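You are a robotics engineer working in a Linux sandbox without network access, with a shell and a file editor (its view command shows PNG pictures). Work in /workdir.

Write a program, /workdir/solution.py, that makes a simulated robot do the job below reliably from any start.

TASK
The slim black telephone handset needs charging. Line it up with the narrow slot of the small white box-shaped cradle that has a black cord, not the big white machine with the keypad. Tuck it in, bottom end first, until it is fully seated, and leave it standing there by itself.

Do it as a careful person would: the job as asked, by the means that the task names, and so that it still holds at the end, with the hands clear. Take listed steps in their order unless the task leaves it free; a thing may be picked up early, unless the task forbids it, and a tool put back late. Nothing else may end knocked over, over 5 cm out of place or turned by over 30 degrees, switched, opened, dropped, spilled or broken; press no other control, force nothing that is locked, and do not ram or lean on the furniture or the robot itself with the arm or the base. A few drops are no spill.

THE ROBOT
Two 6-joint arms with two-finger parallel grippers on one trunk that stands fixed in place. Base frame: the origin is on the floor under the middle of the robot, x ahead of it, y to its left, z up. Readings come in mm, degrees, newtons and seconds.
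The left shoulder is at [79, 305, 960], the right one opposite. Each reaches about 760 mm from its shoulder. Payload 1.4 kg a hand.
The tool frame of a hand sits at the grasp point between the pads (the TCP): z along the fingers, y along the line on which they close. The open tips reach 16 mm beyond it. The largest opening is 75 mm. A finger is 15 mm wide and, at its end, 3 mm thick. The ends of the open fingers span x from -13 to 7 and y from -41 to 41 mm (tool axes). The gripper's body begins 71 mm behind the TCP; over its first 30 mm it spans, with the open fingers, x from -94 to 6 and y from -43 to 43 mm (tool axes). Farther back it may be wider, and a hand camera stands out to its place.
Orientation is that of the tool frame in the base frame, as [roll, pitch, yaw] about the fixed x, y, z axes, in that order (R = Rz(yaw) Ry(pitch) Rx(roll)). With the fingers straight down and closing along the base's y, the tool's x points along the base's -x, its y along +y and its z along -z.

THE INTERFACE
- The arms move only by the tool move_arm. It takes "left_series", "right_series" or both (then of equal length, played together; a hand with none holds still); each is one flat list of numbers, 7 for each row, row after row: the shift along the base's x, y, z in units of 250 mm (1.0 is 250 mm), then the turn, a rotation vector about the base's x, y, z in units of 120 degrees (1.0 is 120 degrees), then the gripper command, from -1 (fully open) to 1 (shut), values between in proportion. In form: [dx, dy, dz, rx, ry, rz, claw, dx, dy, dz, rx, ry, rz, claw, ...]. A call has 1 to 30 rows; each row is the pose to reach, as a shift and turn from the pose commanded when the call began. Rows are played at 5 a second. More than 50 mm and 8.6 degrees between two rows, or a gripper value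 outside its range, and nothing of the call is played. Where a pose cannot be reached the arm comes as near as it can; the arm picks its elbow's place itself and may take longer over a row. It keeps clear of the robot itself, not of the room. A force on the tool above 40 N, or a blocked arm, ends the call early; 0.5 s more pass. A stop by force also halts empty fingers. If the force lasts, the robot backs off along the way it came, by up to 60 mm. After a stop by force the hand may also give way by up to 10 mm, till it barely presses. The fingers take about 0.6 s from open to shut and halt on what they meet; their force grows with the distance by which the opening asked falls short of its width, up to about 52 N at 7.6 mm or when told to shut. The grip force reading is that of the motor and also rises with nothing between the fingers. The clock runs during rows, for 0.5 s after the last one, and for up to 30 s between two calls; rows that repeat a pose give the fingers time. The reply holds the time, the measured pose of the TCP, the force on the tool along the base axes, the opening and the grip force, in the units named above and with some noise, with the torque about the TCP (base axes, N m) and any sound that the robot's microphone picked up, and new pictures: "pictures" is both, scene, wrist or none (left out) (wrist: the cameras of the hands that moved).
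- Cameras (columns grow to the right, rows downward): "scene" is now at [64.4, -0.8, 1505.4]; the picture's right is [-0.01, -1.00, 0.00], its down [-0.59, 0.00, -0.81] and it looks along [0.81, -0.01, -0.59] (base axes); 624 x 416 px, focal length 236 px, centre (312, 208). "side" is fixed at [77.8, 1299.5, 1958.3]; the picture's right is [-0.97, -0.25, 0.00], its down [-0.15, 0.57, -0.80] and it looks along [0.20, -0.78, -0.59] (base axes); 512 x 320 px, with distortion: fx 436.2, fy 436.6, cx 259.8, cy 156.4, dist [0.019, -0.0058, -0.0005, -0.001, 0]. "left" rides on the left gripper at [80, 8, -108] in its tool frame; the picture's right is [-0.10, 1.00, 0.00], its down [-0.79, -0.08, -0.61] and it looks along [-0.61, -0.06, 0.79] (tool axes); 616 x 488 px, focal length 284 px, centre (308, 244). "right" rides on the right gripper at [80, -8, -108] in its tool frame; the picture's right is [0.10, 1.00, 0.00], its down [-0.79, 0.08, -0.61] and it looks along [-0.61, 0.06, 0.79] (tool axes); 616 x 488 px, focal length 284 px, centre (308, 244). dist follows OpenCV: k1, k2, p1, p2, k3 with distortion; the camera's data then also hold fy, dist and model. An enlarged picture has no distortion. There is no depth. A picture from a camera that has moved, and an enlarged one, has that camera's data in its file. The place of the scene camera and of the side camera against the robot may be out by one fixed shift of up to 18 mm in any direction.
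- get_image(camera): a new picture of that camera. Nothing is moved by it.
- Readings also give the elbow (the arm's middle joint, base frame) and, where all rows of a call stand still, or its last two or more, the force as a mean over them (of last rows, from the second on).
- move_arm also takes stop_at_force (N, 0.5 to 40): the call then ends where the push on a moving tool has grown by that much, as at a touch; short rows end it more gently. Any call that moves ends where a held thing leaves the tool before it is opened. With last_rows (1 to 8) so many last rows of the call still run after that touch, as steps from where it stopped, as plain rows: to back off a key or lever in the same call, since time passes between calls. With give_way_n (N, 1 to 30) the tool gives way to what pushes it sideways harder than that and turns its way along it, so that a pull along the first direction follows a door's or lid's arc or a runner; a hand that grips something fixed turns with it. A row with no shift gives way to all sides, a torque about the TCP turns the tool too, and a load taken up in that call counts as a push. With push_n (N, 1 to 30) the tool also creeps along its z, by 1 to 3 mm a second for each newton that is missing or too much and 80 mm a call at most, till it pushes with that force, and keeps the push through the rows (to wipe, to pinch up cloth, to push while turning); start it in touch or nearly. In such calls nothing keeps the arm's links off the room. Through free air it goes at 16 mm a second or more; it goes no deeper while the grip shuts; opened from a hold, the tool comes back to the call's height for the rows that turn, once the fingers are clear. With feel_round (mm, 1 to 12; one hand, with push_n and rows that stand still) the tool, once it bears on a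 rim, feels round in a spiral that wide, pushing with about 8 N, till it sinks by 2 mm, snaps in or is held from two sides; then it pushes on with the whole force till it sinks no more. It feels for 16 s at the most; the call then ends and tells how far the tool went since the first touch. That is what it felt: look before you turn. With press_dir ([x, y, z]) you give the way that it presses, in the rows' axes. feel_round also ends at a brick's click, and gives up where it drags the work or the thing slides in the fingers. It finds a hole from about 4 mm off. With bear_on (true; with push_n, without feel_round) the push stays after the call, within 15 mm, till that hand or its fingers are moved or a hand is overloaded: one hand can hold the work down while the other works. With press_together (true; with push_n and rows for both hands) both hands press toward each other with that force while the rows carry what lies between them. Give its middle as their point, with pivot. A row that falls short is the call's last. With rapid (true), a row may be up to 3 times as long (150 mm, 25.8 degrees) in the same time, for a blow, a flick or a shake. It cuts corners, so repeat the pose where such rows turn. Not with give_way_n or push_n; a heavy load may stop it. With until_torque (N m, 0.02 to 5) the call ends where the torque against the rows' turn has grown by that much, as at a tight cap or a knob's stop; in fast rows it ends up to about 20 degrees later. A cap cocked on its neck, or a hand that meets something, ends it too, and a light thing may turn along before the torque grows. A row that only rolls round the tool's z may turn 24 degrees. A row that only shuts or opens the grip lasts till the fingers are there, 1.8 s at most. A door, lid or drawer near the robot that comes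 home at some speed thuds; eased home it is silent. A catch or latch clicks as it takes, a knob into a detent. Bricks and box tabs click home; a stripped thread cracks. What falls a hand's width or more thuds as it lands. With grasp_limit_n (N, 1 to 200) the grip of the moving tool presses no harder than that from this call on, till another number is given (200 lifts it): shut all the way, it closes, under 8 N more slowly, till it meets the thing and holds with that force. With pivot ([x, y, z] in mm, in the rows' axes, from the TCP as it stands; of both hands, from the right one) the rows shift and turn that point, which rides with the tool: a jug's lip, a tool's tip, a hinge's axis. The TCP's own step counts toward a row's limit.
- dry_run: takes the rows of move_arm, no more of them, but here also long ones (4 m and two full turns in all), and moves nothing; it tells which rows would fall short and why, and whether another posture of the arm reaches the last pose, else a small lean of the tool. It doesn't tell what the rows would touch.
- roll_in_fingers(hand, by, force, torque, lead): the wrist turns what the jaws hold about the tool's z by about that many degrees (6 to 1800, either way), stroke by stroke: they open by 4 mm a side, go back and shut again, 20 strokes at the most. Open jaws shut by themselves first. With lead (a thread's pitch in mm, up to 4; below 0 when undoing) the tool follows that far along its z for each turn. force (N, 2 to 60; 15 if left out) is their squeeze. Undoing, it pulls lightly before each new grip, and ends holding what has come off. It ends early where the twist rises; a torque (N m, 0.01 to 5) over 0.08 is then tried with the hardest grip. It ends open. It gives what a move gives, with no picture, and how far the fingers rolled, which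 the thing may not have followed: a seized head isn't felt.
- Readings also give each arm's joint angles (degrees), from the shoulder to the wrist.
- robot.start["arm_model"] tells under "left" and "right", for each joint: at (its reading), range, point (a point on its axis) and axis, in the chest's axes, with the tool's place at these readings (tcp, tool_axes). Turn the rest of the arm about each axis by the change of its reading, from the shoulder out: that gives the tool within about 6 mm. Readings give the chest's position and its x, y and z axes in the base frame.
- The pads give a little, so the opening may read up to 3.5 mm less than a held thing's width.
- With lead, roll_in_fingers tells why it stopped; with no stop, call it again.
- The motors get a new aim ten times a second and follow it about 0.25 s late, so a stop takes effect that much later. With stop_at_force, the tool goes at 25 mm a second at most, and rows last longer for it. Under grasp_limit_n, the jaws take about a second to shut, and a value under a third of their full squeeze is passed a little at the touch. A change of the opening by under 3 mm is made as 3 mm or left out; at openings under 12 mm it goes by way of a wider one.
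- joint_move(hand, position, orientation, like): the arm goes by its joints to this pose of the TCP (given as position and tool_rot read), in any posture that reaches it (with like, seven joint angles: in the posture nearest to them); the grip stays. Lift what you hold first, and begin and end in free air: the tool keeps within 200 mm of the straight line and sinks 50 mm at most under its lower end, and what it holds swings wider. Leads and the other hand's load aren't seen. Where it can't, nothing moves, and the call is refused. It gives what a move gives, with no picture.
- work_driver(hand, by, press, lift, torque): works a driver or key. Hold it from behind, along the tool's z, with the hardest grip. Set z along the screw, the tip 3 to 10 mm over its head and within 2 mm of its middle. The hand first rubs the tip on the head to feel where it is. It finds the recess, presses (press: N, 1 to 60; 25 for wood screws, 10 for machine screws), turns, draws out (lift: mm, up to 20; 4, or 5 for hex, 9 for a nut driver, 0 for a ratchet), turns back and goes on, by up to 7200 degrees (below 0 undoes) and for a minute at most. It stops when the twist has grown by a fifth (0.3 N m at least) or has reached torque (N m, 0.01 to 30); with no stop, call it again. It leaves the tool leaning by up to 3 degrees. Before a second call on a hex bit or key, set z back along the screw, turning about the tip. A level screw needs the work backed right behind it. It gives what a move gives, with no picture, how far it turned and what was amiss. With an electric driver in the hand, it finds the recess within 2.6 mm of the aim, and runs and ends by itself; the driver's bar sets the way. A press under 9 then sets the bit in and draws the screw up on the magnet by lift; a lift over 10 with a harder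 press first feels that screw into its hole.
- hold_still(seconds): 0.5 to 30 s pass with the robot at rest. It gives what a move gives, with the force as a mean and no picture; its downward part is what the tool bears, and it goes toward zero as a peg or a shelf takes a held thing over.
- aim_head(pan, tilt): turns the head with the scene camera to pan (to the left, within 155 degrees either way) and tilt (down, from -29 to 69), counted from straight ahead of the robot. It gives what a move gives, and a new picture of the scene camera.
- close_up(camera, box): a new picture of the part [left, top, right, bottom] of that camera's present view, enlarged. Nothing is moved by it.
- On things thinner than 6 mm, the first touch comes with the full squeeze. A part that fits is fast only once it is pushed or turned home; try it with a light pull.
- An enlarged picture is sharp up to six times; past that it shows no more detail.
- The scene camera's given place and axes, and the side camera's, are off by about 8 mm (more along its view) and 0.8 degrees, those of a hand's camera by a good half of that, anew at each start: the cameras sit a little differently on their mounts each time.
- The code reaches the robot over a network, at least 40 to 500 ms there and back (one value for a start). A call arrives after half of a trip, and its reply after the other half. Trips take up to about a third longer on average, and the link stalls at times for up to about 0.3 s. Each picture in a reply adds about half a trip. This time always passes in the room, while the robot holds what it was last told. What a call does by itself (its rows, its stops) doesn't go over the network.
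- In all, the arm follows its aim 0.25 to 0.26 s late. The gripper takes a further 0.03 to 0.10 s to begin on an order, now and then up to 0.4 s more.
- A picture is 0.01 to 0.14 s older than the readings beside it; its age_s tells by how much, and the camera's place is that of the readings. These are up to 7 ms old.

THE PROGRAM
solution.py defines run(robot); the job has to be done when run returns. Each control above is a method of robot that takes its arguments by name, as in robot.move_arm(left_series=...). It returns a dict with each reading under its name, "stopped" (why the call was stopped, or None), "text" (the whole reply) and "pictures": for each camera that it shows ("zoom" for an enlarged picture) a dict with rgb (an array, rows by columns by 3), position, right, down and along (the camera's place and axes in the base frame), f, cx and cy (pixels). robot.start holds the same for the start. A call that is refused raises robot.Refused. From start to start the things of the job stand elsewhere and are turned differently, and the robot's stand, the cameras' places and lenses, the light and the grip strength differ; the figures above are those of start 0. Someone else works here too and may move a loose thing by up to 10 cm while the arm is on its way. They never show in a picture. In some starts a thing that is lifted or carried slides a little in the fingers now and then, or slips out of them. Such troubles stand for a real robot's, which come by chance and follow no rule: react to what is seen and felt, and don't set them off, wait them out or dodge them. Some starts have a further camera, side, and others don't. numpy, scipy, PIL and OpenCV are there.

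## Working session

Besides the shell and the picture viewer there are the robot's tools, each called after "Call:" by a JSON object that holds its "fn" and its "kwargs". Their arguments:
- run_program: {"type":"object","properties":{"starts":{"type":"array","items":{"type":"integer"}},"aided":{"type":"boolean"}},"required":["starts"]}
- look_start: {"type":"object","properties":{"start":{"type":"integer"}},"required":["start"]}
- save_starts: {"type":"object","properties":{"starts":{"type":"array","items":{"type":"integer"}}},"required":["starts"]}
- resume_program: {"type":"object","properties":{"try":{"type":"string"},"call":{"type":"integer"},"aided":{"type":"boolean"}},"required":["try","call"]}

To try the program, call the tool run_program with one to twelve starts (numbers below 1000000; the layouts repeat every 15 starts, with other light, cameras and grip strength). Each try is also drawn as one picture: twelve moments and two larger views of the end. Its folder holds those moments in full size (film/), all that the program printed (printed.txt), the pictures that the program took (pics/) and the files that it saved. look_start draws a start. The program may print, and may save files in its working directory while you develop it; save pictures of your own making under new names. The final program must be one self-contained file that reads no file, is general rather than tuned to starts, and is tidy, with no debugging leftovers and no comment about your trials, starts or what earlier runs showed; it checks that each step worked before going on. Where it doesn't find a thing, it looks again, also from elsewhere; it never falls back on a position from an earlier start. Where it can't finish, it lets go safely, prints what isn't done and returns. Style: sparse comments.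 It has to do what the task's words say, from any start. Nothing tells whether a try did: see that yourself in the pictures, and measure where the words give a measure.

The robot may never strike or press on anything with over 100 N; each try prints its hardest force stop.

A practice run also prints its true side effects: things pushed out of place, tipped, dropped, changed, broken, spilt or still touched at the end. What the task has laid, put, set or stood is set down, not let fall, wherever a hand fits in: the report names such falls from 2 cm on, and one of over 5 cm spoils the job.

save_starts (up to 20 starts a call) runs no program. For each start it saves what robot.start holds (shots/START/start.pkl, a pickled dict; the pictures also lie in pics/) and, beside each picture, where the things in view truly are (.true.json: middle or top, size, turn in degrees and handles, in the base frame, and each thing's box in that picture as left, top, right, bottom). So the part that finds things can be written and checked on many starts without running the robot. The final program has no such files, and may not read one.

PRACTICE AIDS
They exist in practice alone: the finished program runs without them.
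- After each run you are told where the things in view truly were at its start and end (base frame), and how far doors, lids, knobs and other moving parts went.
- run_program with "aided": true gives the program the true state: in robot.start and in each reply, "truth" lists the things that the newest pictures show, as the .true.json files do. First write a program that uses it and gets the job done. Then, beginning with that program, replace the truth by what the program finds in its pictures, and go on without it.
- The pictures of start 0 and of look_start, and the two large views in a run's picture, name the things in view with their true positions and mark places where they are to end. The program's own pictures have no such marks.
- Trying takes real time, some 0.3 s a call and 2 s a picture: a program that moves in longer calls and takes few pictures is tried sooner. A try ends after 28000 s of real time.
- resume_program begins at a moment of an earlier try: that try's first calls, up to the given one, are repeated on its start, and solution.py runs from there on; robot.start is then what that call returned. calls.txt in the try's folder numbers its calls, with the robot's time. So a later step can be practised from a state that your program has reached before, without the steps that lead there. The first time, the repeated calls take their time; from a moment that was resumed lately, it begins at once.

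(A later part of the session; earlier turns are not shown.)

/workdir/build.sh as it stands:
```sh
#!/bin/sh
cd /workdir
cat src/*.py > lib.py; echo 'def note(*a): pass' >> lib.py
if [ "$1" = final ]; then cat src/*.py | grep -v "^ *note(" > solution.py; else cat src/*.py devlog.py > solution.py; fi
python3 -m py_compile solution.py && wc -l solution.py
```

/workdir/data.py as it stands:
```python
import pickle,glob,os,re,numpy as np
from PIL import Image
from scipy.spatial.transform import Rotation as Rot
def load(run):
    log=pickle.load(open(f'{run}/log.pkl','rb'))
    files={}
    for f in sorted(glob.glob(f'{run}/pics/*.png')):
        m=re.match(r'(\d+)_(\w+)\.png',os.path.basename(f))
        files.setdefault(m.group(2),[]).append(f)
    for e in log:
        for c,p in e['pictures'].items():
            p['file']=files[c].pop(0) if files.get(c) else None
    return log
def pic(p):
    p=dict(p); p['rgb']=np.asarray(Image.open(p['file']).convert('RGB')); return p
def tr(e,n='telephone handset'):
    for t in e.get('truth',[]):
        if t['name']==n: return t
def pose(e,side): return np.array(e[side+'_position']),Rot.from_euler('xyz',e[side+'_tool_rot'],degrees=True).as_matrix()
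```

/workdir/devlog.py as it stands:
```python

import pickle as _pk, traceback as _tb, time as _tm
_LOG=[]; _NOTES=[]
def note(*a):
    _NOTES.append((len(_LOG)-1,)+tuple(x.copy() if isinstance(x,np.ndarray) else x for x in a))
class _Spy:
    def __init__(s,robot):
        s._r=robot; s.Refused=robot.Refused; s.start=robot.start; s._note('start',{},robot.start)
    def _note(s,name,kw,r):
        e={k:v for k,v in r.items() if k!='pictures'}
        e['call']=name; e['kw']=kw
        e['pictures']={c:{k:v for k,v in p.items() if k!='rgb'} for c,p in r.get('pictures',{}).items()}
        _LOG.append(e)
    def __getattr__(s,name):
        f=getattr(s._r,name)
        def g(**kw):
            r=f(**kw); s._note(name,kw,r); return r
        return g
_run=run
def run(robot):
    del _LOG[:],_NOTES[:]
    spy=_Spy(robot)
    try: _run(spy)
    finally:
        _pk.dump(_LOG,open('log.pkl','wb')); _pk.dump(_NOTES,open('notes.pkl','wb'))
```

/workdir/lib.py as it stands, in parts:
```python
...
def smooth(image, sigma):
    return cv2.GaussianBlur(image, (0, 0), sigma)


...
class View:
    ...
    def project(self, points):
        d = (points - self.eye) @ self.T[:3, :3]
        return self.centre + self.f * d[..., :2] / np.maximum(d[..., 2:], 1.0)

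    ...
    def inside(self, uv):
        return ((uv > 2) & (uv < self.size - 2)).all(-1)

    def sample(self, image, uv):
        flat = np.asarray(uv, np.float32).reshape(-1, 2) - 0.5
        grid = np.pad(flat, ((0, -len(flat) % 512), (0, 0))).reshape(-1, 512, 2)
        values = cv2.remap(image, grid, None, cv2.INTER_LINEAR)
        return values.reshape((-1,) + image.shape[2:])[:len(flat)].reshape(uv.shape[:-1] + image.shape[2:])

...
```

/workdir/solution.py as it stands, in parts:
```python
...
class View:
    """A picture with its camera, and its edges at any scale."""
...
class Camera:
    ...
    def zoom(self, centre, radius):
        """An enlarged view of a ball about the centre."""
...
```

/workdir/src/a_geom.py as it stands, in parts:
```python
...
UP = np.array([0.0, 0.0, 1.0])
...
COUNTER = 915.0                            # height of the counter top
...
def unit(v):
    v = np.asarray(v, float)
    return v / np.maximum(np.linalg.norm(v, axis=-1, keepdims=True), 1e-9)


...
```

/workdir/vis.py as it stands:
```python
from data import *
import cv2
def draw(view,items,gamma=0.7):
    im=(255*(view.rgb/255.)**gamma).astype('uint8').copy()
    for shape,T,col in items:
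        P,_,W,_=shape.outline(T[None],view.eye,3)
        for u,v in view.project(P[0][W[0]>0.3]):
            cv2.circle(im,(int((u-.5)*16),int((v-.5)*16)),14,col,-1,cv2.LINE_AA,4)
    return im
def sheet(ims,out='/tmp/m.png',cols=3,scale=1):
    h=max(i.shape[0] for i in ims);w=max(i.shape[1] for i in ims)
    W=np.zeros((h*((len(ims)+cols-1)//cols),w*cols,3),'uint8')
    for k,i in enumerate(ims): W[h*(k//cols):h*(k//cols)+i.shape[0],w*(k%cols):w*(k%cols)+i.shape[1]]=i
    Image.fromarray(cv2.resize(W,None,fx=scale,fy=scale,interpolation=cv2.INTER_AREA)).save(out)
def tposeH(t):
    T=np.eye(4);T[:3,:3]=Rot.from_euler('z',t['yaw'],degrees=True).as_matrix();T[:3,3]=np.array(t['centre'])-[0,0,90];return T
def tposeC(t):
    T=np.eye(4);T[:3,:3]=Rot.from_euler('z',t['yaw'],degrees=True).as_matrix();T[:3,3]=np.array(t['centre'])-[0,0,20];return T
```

View /workdir/runs/012_start56/film.png

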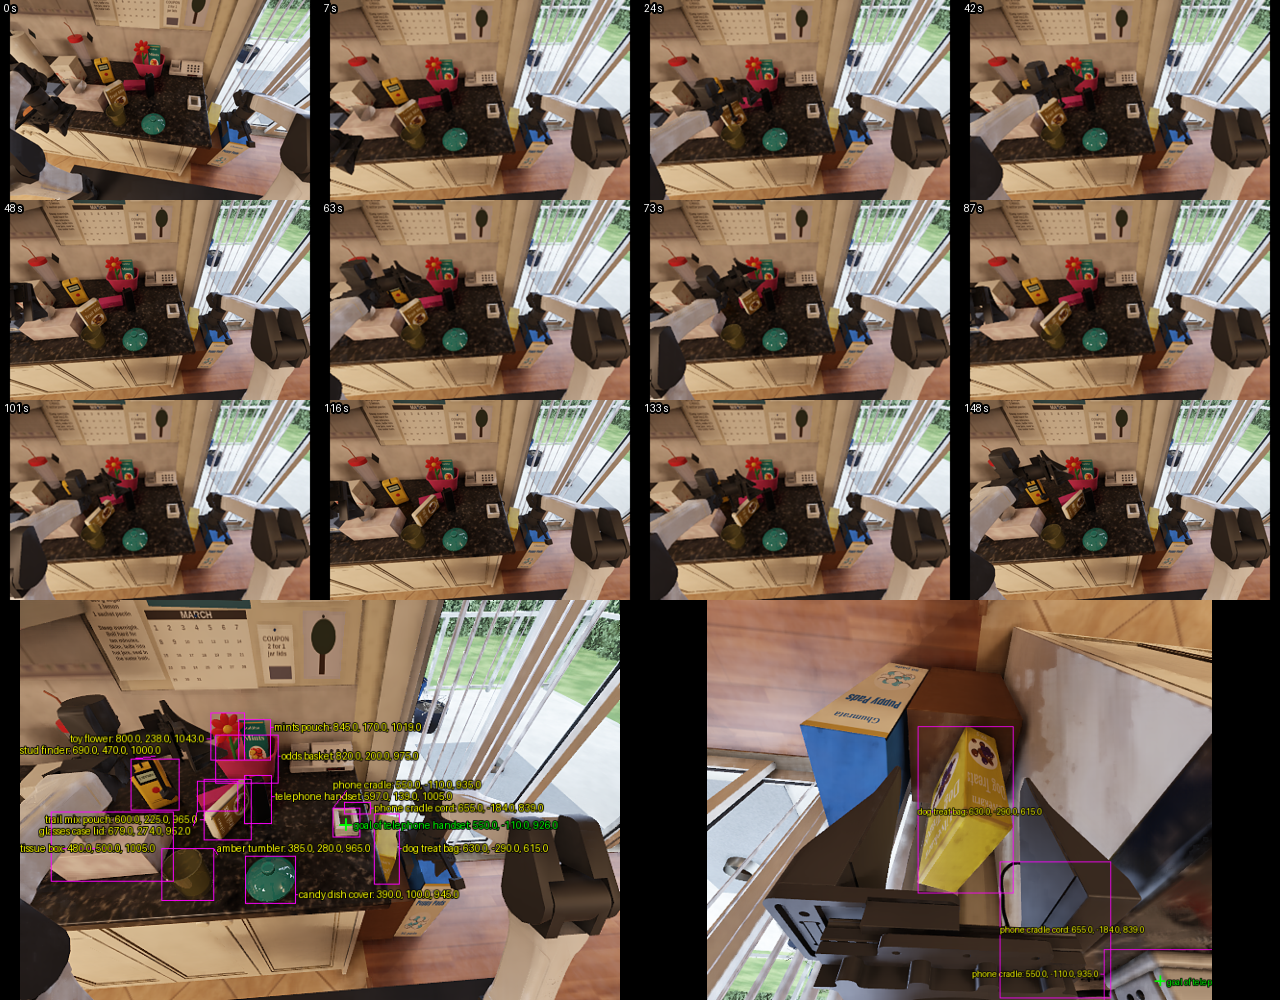

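```bash
cd /workdir && cat src/*.py > solution.py && cat >> solution.py <<'E'

def run(robot):
    head=Camera(robot,'scene')
    for pan,tilt in ((-3,44),(-25,50),(45,50),(-40,60),(60,60)):
        head.view=View(robot.aim_head(pan=pan,tilt=tilt)["pictures"]["scene"])
        head.zoom(np.array([560,90,960.]),330)
E
cat devlog.py >> solution.py
```

```text
(no output)
```

Call:
{"fn": "run_program", "kwargs": {"starts": [56,45,52,2], "aided": true}}

```text
start 56: the program ran to its end; ended at 11 s after 10 calls; force stops 0; side effects: none; picture: runs/013_start56/film.png
truly, at the start (base frame, mm): telephone handset middle [593.0, 154.0, 1005.0], turned 135.0 degrees; phone cradle slot top [550.0, -110.0, 926.0], turned 90.0 degrees; phone cradle middle [550.0, -110.0, 935.0], turned 0.0 degrees; amber tumbler middle [385.0, 280.0, 965.0], turned -2.0 degrees; tissue box middle [480.0, 500.0, 1005.0], turned -88.0 degrees; phone cradle cord middle [655.0, -184.0, 839.0]; trail mix pouch middle [480.0, 310.0, 1000.0], turned -35.0 degrees; phone cradle plug middle [650.0, -162.0, 800.0], turned 0.0 degrees; dog treat bag middle [630.0, -290.0, 615.0], turned -20.0 degrees; cork coaster middle [385.0, 780.0, 919.0], turned 9.0 degrees; recipe box lid middle [509.0, 740.0, 984.0], turned to -0.0 degrees (shut 0.0, open 105.0); recipe box middle [510.0, 740.0, 943.0], turned -90.0 degrees; candy dish cover middle [390.0, 100.0, 945.0], turned -2.0 degrees
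truly, at the end (base frame, mm): telephone handset middle [593.0, 154.0, 1005.0], turned 135.0 degrees; phone cradle slot top [550.0, -110.0, 926.0], turned 90.0 degrees; phone cradle middle [550.0, -110.0, 935.0], turned 0.0 degrees; amber tumbler middle [385.0, 280.0, 965.0], turned -2.0 degrees; tissue box middle [480.0, 500.0, 1005.0], turned -88.0 degrees; phone cradle cord middle [655.0, -184.0, 839.0]; trail mix pouch middle [480.0, 310.0, 1000.0], turned -35.0 degrees; phone cradle plug middle [650.0, -162.0, 800.0], turned 0.0 degrees; dog treat bag middle [630.0, -290.0, 615.0], turned -20.0 degrees; cork coaster middle [385.0, 780.0, 919.0], turned 9.0 degrees; recipe box lid middle [509.0, 740.0, 984.0], turned to -0.0 degrees (shut 0.0, open 105.0); recipe box middle [510.0, 740.0, 943.0], turned -90.0 degrees; candy dish cover middle [390.0, 100.0, 945.0], turned -2.0 degrees
truly, parts that move: recipe box lid turns from 0 (shut) to 105 (open) degrees: -0 at the start, -0 to -0 on the way, -0 at the end

start 45: the program ran to its end; ended at 9 s after 10 calls; force stops 0; side effects: none; picture: runs/013_start45/film.png
truly, at the start (base frame, mm): telephone handset middle [527.0, -73.0, 1005.0], turned -137.0 degrees; phone cradle slot top [600.0, -160.0, 926.0], turned 90.0 degrees; amber tumbler middle [435.0, 230.0, 965.0], turned -2.0 degrees; phone cradle middle [600.0, -160.0, 935.0], turned 0.0 degrees; tissue box middle [530.0, 450.0, 1005.0], turned -88.0 degrees; trail mix pouch middle [530.0, 260.0, 1000.0], turned -35.0 degrees; phone cradle cord middle [705.0, -234.0, 839.0]; phone cradle plug middle [700.0, -212.0, 800.0], turned 0.0 degrees; candy dish cover middle [440.0, 50.0, 945.0], turned -2.0 degrees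; dog treat bag middle [680.0, -340.0, 615.0], turned -20.0 degrees; end cupboard left door middle [409.0, 390.0, 493.0], turned to 0.0 degrees (shut 0.0, open 100.0); recipe box middle [560.0, 690.0, 943.0], turned -90.0 degrees; recipe box lid middle [559.0, 690.0, 984.0], turned to -0.0 degrees (shut 0.0, open 105.0); glasses case middle [700.0, 220.0, 926.0], turned -80.0 degrees; glasses case lid middle [700.0, 220.0, 952.0], turned to -0.0 degrees (shut 0.0, open 105.0)
truly, at the end (base frame, mm): telephone handset middle [527.0, -73.0, 1005.0], turned -137.0 degrees; phone cradle slot top [600.0, -160.0, 926.0], turned 90.0 degrees; amber tumbler middle [435.0, 230.0, 965.0], turned -2.0 degrees; phone cradle middle [600.0, -160.0, 935.0], turned 0.0 degrees; tissue box middle [530.0, 450.0, 1005.0], turned -88.0 degrees; trail mix pouch middle [530.0, 260.0, 1000.0], turned -35.0 degrees; phone cradle cord middle [705.0, -234.0, 839.0]; phone cradle plug middle [700.0, -212.0, 800.0], turned 0.0 degrees; candy dish cover middle [440.0, 50.0, 945.0], turned -2.0 degrees; dog treat bag middle [680.0, -340.0, 615.0], turned -20.0 degrees; end cupboard left door middle [409.0, 390.0, 493.0], turned to 0.0 degrees (shut 0.0, open 100.0); recipe box middle [560.0, 690.0, 943.0], turned -90.0 degrees; recipe box lid middle [559.0, 690.0, 984.0], turned to -0.0 degrees (shut 0.0, open 105.0); glasses case middle [700.0, 220.0, 926.0], turned -80.0 degrees; glasses case lid middle [700.0, 220.0, 952.0], turned to -0.0 degrees (shut 0.0, open 105.0)
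truly, parts that move: end cupboard left door turns from 0 (shut) to 100 (open) degrees: 0 at the start, 0 to 0 on the way, 0 at the end; recipe box lid turns from 0 (shut) to 105 (open) degrees: -0 at the start, -0 to -0 on the way, -0 at the end; glasses case lid turns from 0 (shut) to 105 (open) degrees: -0 at the start, -0 to -0 on the way, -0 at the end

start 52: the program ran to its end; ended at 10 s after 10 calls; force stops 0; side effects: none; picture: runs/013_start52/film.png
truly, at the start (base frame, mm): telephone handset middle [534.0, 158.0, 1005.0], turned 81.0 degrees; phone cradle slot top [550.0, -110.0, 926.0], turned 90.0 degrees; amber tumbler middle [385.0, 280.0, 965.0], turned -2.0 degrees; phone cradle middle [550.0, -110.0, 935.0], turned 0.0 degrees; tissue box middle [480.0, 500.0, 1005.0], turned -88.0 degrees; trail mix pouch middle [480.0, 310.0, 1000.0], turned -35.0 degrees; phone cradle cord middle [655.0, -184.0, 839.0]; phone cradle plug middle [650.0, -162.0, 800.0], turned 0.0 degrees; dog treat bag middle [630.0, -290.0, 615.0], turned -20.0 degrees; cork coaster middle [385.0, 780.0, 919.0], turned 9.0 degrees; recipe box lid middle [509.0, 740.0, 984.0], turned to -0.0 degrees (shut 0.0, open 105.0); candy dish cover middle [390.0, 100.0, 945.0], turned -2.0 degrees; recipe box middle [510.0, 740.0, 943.0], turned -90.0 degrees
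truly, at the end (base frame, mm): telephone handset middle [534.0, 158.0, 1005.0], turned 81.0 degrees; phone cradle slot top [550.0, -110.0, 926.0], turned 90.0 degrees; amber tumbler middle [385.0, 280.0, 965.0], turned -2.0 degrees; phone cradle middle [550.0, -110.0, 935.0], turned 0.0 degrees; tissue box middle [480.0, 500.0, 1005.0], turned -88.0 degrees; trail mix pouch middle [480.0, 310.0, 1000.0], turned -35.0 degrees; phone cradle cord middle [655.0, -184.0, 839.0]; phone cradle plug middle [650.0, -162.0, 800.0], turned 0.0 degrees; dog treat bag middle [630.0, -290.0, 615.0], turned -20.0 degrees; cork coaster middle [385.0, 780.0, 919.0], turned 9.0 degrees; recipe box lid middle [509.0, 740.0, 984.0], turned to -0.0 degrees (shut 0.0, open 105.0); candy dish cover middle [390.0, 100.0, 945.0], turned -2.0 degrees; recipe box middle [510.0, 740.0, 943.0], turned -90.0 degrees
truly, parts that move: recipe box lid turns from 0 (shut) to 105 (open) degrees: -0 at the start, -0 to -0 on the way, -0 at the end

start 2: the program ran to its end; ended at 11 s after 10 calls; force stops 0; side effects: none; picture: runs/013_start2/film.png
truly, at the start (base frame, mm): telephone handset middle [621.0, 118.0, 1005.0], turned -22.0 degrees; phone cradle slot top [550.0, -60.0, 926.0], turned 90.0 degrees; amber tumbler middle [385.0, 330.0, 965.0], turned -2.0 degrees; trail mix pouch middle [480.0, 360.0, 1000.0], turned -35.0 degrees; tissue box middle [480.0, 550.0, 1005.0], turned -88.0 degrees; phone cradle middle [550.0, -60.0, 935.0], turned 0.0 degrees; phone cradle cord middle [655.0, -134.0, 839.0]; phone cradle plug middle [650.0, -112.0, 800.0], turned 0.0 degrees; candy dish cover middle [390.0, 150.0, 945.0], turned -2.0 degrees; dog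 treat bag middle [630.0, -240.0, 615.0], turned -20.0 degrees; cork coaster middle [385.0, 830.0, 919.0], turned 9.0 degrees; recipe box lid middle [509.0, 790.0, 984.0], turned to -0.0 degrees (shut 0.0, open 105.0); glasses case lid middle [650.0, 320.0, 952.0], turned to -0.0 degrees (shut 0.0, open 105.0); recipe box middle [510.0, 790.0, 943.0], turned -90.0 degrees; glasses case middle [650.0, 320.0, 926.0], turned -80.0 degrees
truly, at the end (base frame, mm): telephone handset middle [621.0, 118.0, 1005.0], turned -22.0 degrees; phone cradle slot top [550.0, -60.0, 926.0], turned 90.0 degrees; amber tumbler middle [385.0, 330.0, 965.0], turned -2.0 degrees; trail mix pouch middle [480.0, 360.0, 1000.0], turned -35.0 degrees; tissue box middle [480.0, 550.0, 1005.0], turned -88.0 degrees; phone cradle middle [550.0, -60.0, 935.0], turned 0.0 degrees; phone cradle cord middle [655.0, -134.0, 839.0]; phone cradle plug middle [650.0, -112.0, 800.0], turned 0.0 degrees; candy dish cover middle [390.0, 150.0, 945.0], turned -2.0 degrees; dog treat bag middle [630.0, -240.0, 615.0], turned -20.0 degrees; cork coaster middle [385.0, 830.0, 919.0], turned 9.0 degrees; recipe box lid middle [509.0, 790.0, 984.0], turned to -0.0 degrees (shut 0.0, open 105.0); glasses case lid middle [650.0, 320.0, 952.0], turned to -0.0 degrees (shut 0.0, open 105.0); recipe box middle [510.0, 790.0, 943.0], turned -90.0 degrees; glasses case middle [650.0, 320.0, 926.0], turned -80.0 degrees
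truly, parts that move: recipe box lid turns from 0 (shut) to 105 (open) degrees: -0 at the start, -0 to -0 on the way, -0 at the end; glasses case lid turns from 0 (shut) to 105 (open) degrees: -0 at the start, -0 to -0 on the way, -0 at the end
```

```bash
cd /workdir && ./build.sh; python3 - <<'E'
from rep import *
L=load('runs/013_start56')
for e in L[1:]:
    for c,p in e['pictures'].items(): print(e['kw'],c,np.round(p['position'],1),round(p['f']))
ims=[]
for r in ('013_start56','013_start52'):
    L=load('runs/'+r)
    for i in (4,6,8,10):
        ims.append((255*(pic(L[i]['pictures']['zoom'])['rgb']/255.)**.7).astype('uint8'))
sheet(ims,cols=4,scale=.62)
E
```

```text
905 solution.py
{'pan': -3, 'tilt': 44} scene [  56.4   -5.3 1490.6] 259
{'camera': 'scene', 'box': [92, 102, 445, 338]} zoom [  56.4   -5.3 1490.7] 457
{'pan': -25, 'tilt': 50} scene [  40.3  -40.1 1480.2] 259
{'camera': 'scene', 'box': [0, 85, 385, 342]} zoom [  40.3  -40.1 1480.2] 420
{'pan': 45, 'tilt': 50} scene [  21.3   67.3 1480.2] 259
{'camera': 'scene', 'box': [231, 88, 624, 350]} zoom [  21.3   67.3 1480.2] 412
{'pan': -40, 'tilt': 60} scene [  15.8  -51.9 1464.8] 259
{'camera': 'scene', 'box': [0, 52, 427, 337]} zoom [  15.8  -52.  1464.8] 378
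{'pan': 60, 'tilt': 60} scene [  -5.5   69.8 1464.8] 259
{'camera': 'scene', 'box': [187, 58, 624, 349]} zoom [  -5.5   69.8 1464.8] 370
```

View /tmp/m.png

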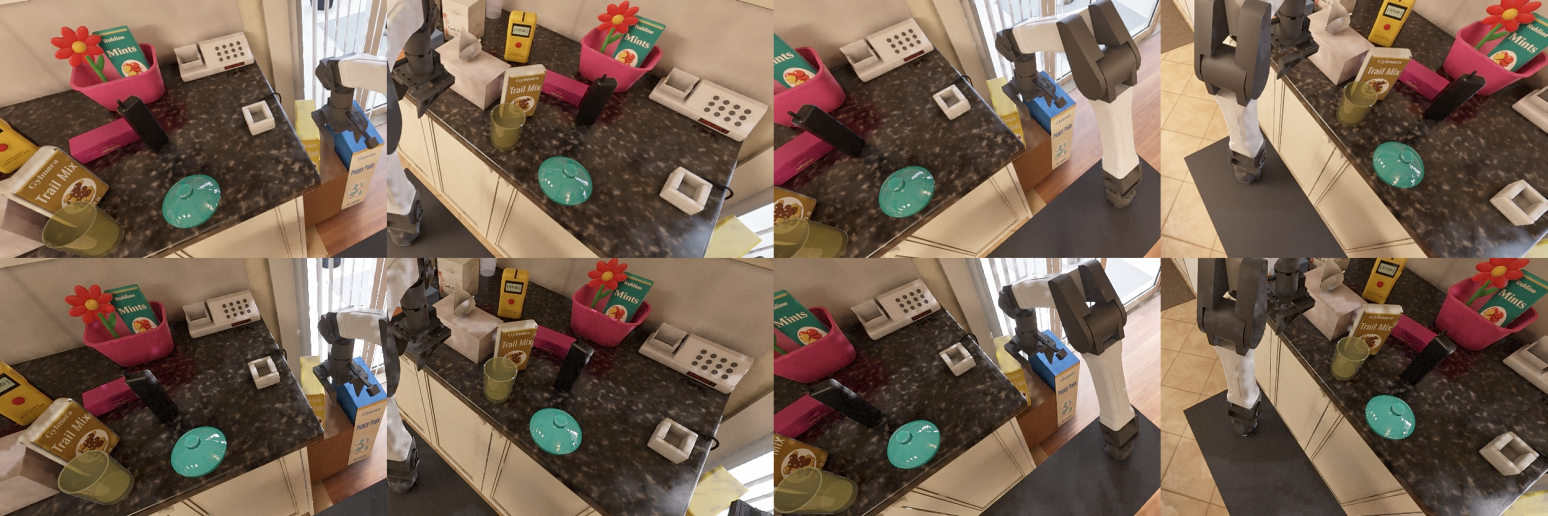

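```bash
cd /workdir && cat > t23.py <<'E'
from rep import *
import time
def relief(a,b,dbg=None):
    """Points on what stands on the counter, from the parallax between two views."""
    base = b.eye - a.eye
    along = unit(base * (1, 1, 0))
    v, u = np.mgrid[-330:330:2.0, -520:520:2.0]
    grid = (590, 130, COUNTER) + u[..., None] * along + v[..., None] * np.cross(UP, along)
    seen = a.inside(a.project(grid)) & b.inside(b.project(grid))
    images = [(16 * np.sqrt(view.sample(smooth(view.rgb, 0.6), view.project(grid)))).astype(np.uint8) for view in (a, b)]
    greys = [cv2.cvtColor(image, cv2.COLOR_RGB2GRAY) for image in images]
    marks = np.argwhere(seen[::10, ::10] & (greys[0][::10, ::10] < 160))[:, ::-1].astype(np.float32) * 10
    moved = cv2.calcOpticalFlowPyrLK(*greys, marks, None)[0]
    warp, inl = cv2.findHomography(moved, marks, cv2.RANSAC, 0.7)
    images[1] = cv2.warpPerspective(images[1], warp, greys[0].shape[::-1])
    matcher = cv2.StereoSGBM_create(-10, 48, 5, P1=600, P2=4000, disp12MaxDiff=1, uniquenessRatio=8, speckleWindowSize=120, speckleRange=1)
    parallax = matcher.compute(*images) / 8.0
    share = parallax / (norm(base) + parallax)
    points = grid + share[..., None] * (a.eye - grid)
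    if dbg is not None: dbg.update(images=images,h=np.where(seen&(parallax>-20),points[...,2]-COUNTER,np.nan),inl=inl.mean())
    return points[seen & (parallax > 3)]
if __name__=='__main__':
    ims=[]
    for r in ('013_start56','013_start52','013_start45','013_start2'):
        L=load('runs/'+r); a,b=[View(pic(L[i]['pictures']['zoom'])) for i in (4,6)]
        d={}; t=time.time(); P=relief(a,b,d); print(len(P),d['inl'],time.time()-t)
        h=d['h']; c=cv2.applyColorMap(np.clip(np.nan_to_num(h)*1.1+25,0,255).astype('uint8'),cv2.COLORMAP_TURBO)[...,::-1].copy(); c[np.isnan(h)]=0
        top=np.zeros((330,520,3),'uint8'); o=np.argsort(P[:,2]); Q=P[o]
        i=((900-Q[:,0])/2).astype(int); j=((600-Q[:,1])/2).astype(int); ok=(i>=0)&(i<330)&(j>=0)&(j<520)
        top[i[ok],j[ok]]=cv2.applyColorMap(np.clip((Q[ok,2]-COUNTER)*1.1+25,0,255).astype('uint8')[:,None],cv2.COLORMAP_TURBO)[:,0,::-1]
        for t in L[0]['truth']:
            if t['centre'][2]>915: cv2.circle(top,(int((600-t['centre'][1])/2),int((900-t['centre'][0])/2)),3,(255,255,255),-1)
        ims+= [d['images'][0][:,::-1].copy(),c[:,::-1].copy(),top]
    sheet(ims,cols=3,scale=.9)
E
python3 t23.py
```

```text
37741 0.30495689655172414 0.12465095520019531Traceback (most recent call last):
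  File "/workdir/t23.py", line 32, in <module>
    if t['centre'][2]>915: cv2.circle(top,(int((600-t['centre'][1])/2),int((900-t['centre'][0])/2)),3,(255,255,255),-1)
       ~^^^^^^^^^^
KeyError: 'centre'
```

View /tmp/m.png

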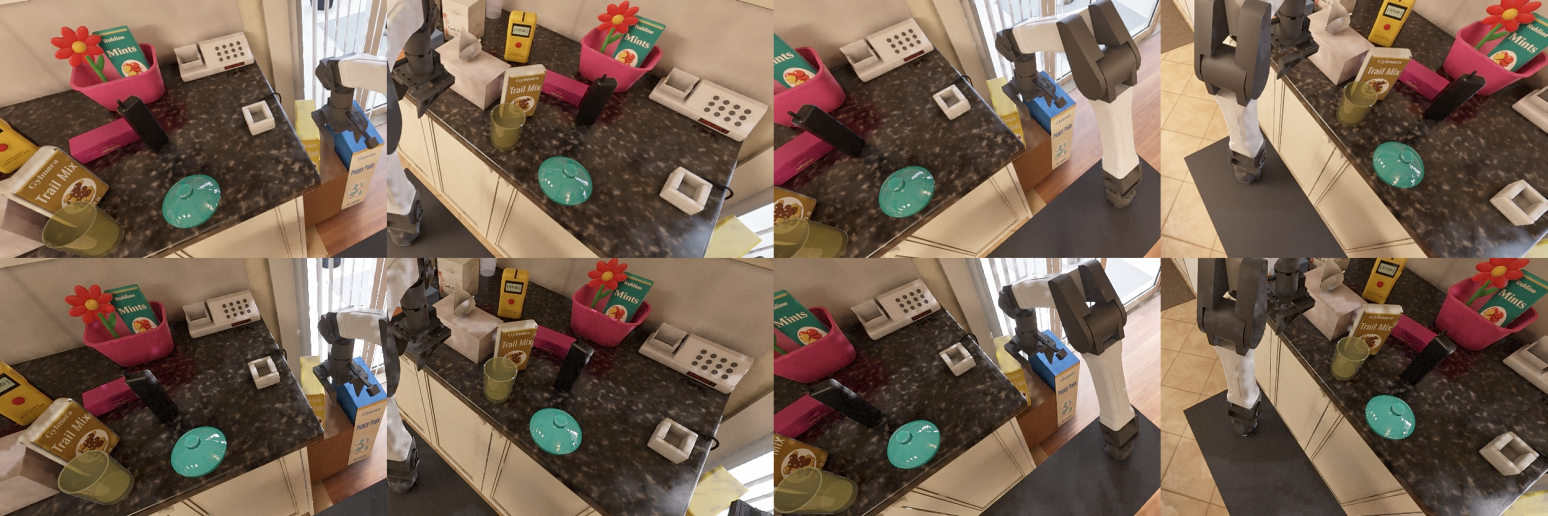

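```bash
cd /workdir && sed -i "s/if t\['centre'\]\[2\]>915/if t.get('centre',[0,0,0])[2]>915/" t23.py && python3 t23.py
```

```text
37741 0.30495689655172414 0.11942172050476074
37596 0.296368989205103 0.1103363037109375
38826 0.2958963282937365 0.1021122932434082
30586 0.14650537634408603 0.11435985565185547
```

View /tmp/m.png

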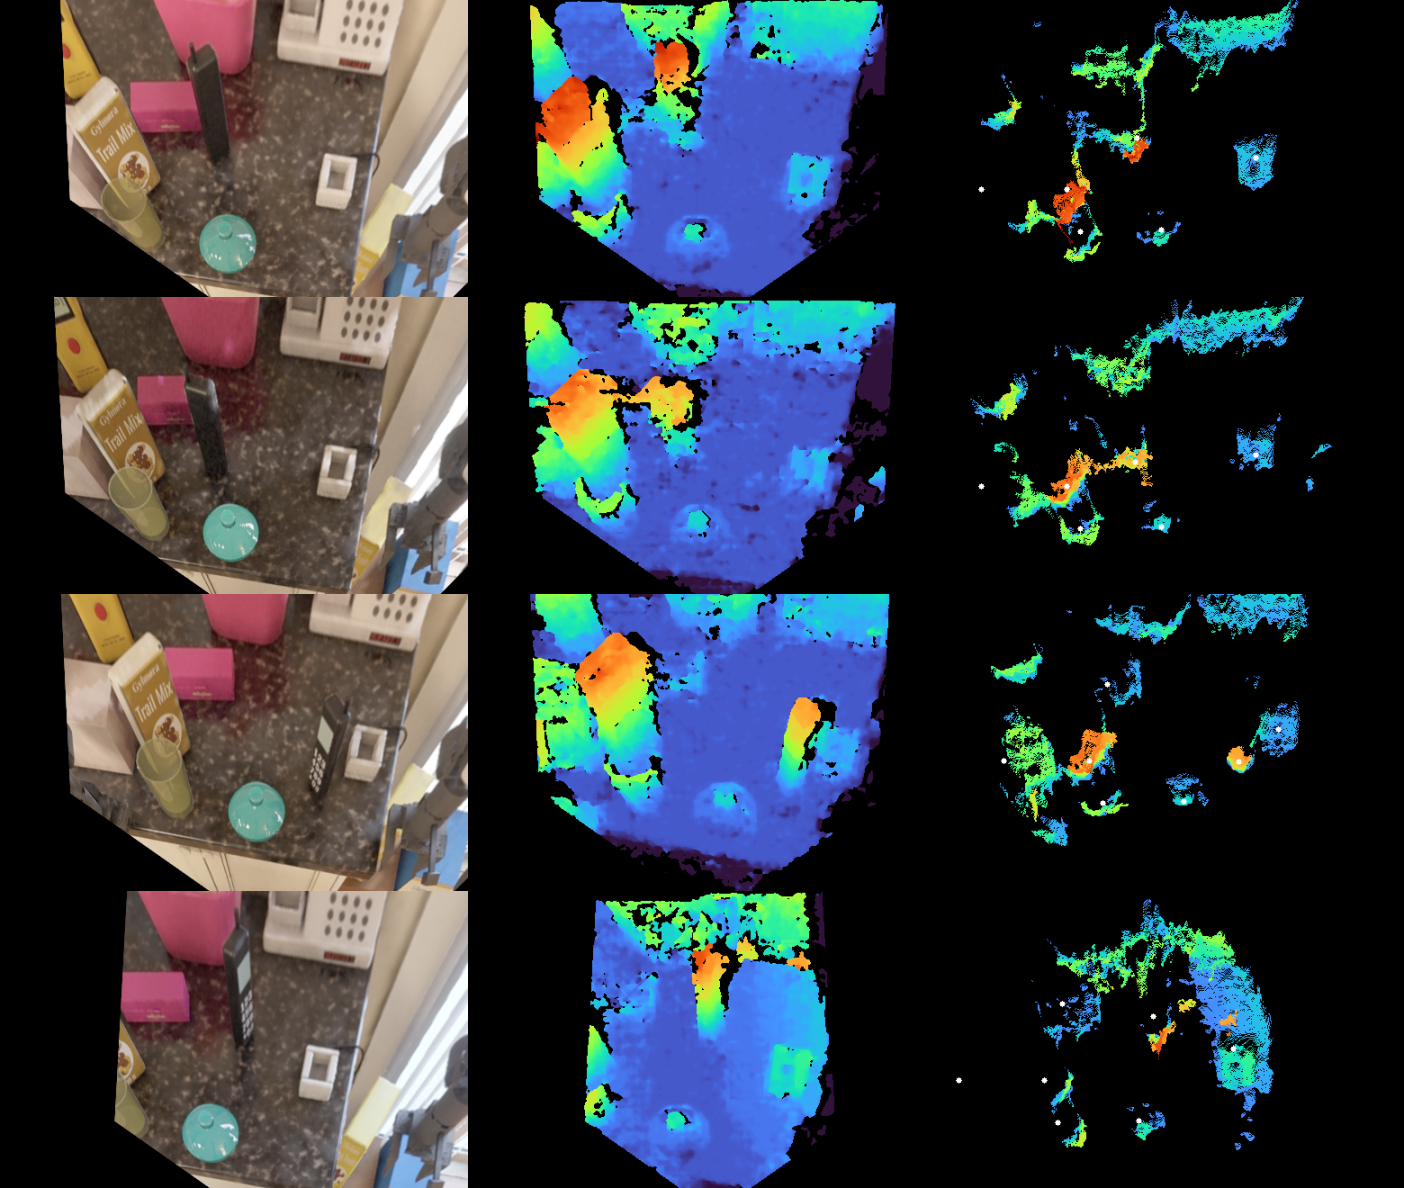

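```bash
cd /workdir && python3 - <<'E'
from t23 import *
for k in range(20):
    s=pickle.load(open(f'shots/{k}/start.pkl','rb')); p=s['pictures']['scene']; print(k,round(p['f']),p['rgb'].shape,p.get('dist'),p.get('model'),end=' | ')
L=load('runs/013_start2')
for i in (3,4,5,6): print({k:v for k,v in list(L[i]['pictures'].values())[0].items() if k in('f','cx','cy','dist','fy','model','position')},L[i]['kw'])
a,b=[View(pic(L[i]['pictures']['zoom'])) for i in (4,6)]
base = b.eye - a.eye
along = unit(base * (1, 1, 0))
v, u = np.mgrid[-330:330:2.0, -520:520:2.0]
grid = (590, 130, COUNTER) + u[..., None] * along + v[..., None] * np.cross(UP, along)
images = [(16 * np.sqrt(view.sample(smooth(view.rgb, 0.6), view.project(grid)))).astype(np.uint8) for view in (a, b)]
g=[cv2.cvtColor(i,cv2.COLOR_RGB2GRAY) for i in images]
fl=cv2.DISOpticalFlow_create(2).calc(g[0],g[1],None)
np.set_printoptions(precision=1)
print(fl[100:300:40,100:330:25,0]);print(fl[100:300:40,100:330:25,1])
sheet([np.dstack([g[0],g[1],g[1]])],cols=1,scale=2)
E
```

```text
0 236 (416, 624, 3) None None | 1 252 (416, 624, 3) None None | 2 321 (416, 624, 3) None None | 3 308 (416, 624, 3) None None | 4 308 (416, 624, 3) None None | 5 305 (416, 624, 3) None None | 6 285 (416, 624, 3) None None | 7 252 (416, 624, 3) None None | 8 297 (416, 624, 3) None None | 9 259 (416, 624, 3) None None | 10 296 (416, 624, 3) None None | 11 279 (416, 624, 3) None None | 12 272 (416, 624, 3) None None | 13 234 (416, 624, 3) None None | 14 302 (416, 624, 3) None None | 15 275 (416, 624, 3) None None | 16 268 (416, 624, 3) None None | 17 313 (416, 624, 3) None None | 18 306 (416, 624, 3) None None | 19 289 (416, 624, 3) None None | {'position': array([  40.3,  -40.3, 1480.2]), 'f': 321.1, 'cx': 312.0, 'cy': 208.0} {'pan': -25, 'tilt':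 50}
{'position': array([  40.3,  -40.3, 1480.2]), 'f': 420.0, 'cx': 408.2, 'cy': 198.8} {'camera': 'scene', 'box': [0, 56, 477, 374]}
{'position': array([  21.3,   67.5, 1480.2]), 'f': 321.1, 'cx': 312.0, 'cy': 208.0} {'pan': 45, 'tilt': 50}
{'position': array([  21.3,   67.5, 1480.2]), 'f': 411.4, 'cx': 224.2, 'cy': 190.1} {'camera': 'scene', 'box': [137, 60, 624, 384]}
[[-13.6 -11.5  -4.3  -4.4  -4.1 -11.5 -18.8  -3.7  -3.3  -4.4]
 [ -7.9  -3.2  -4.3  -4.2  -4.   -4.5 -10.4  -3.2  -3.2  -3.3]
 [ -1.1  17.   -7.9  -7.7  -3.9  -3.7  -3.5  -3.3  -3.1  -3. ]
 [ 22.6   8.2  -7.4  -6.4  -4.1  -3.7  -3.5  -3.4  -3.1  -3. ]
 [ 21.4   9.5   3.1  -3.6  -3.7  -3.7  -4.   -4.9  -6.   -3.1]]
[[ -8.   -7.3  -6.1  -6.2  -6.2  -5.9  -7.1  -6.7  -6.8  -7.5]
 [ -9.8  -4.4  -5.3  -5.6  -5.7  -5.5  -6.4  -6.3  -6.2  -6.5]
 [ -4.2   7.8  -5.3  -5.1  -5.3  -5.4  -5.4  -5.6  -5.8  -5.9]
 [ 17.1   2.7  -5.   -5.   -4.9  -4.8  -4.9  -5.1  -5.2  -5.2]
 [ -3.6  -4.2 -10.4  -4.2  -4.3  -4.5  -4.9  -5.5  -4.9  -4.7]]
```

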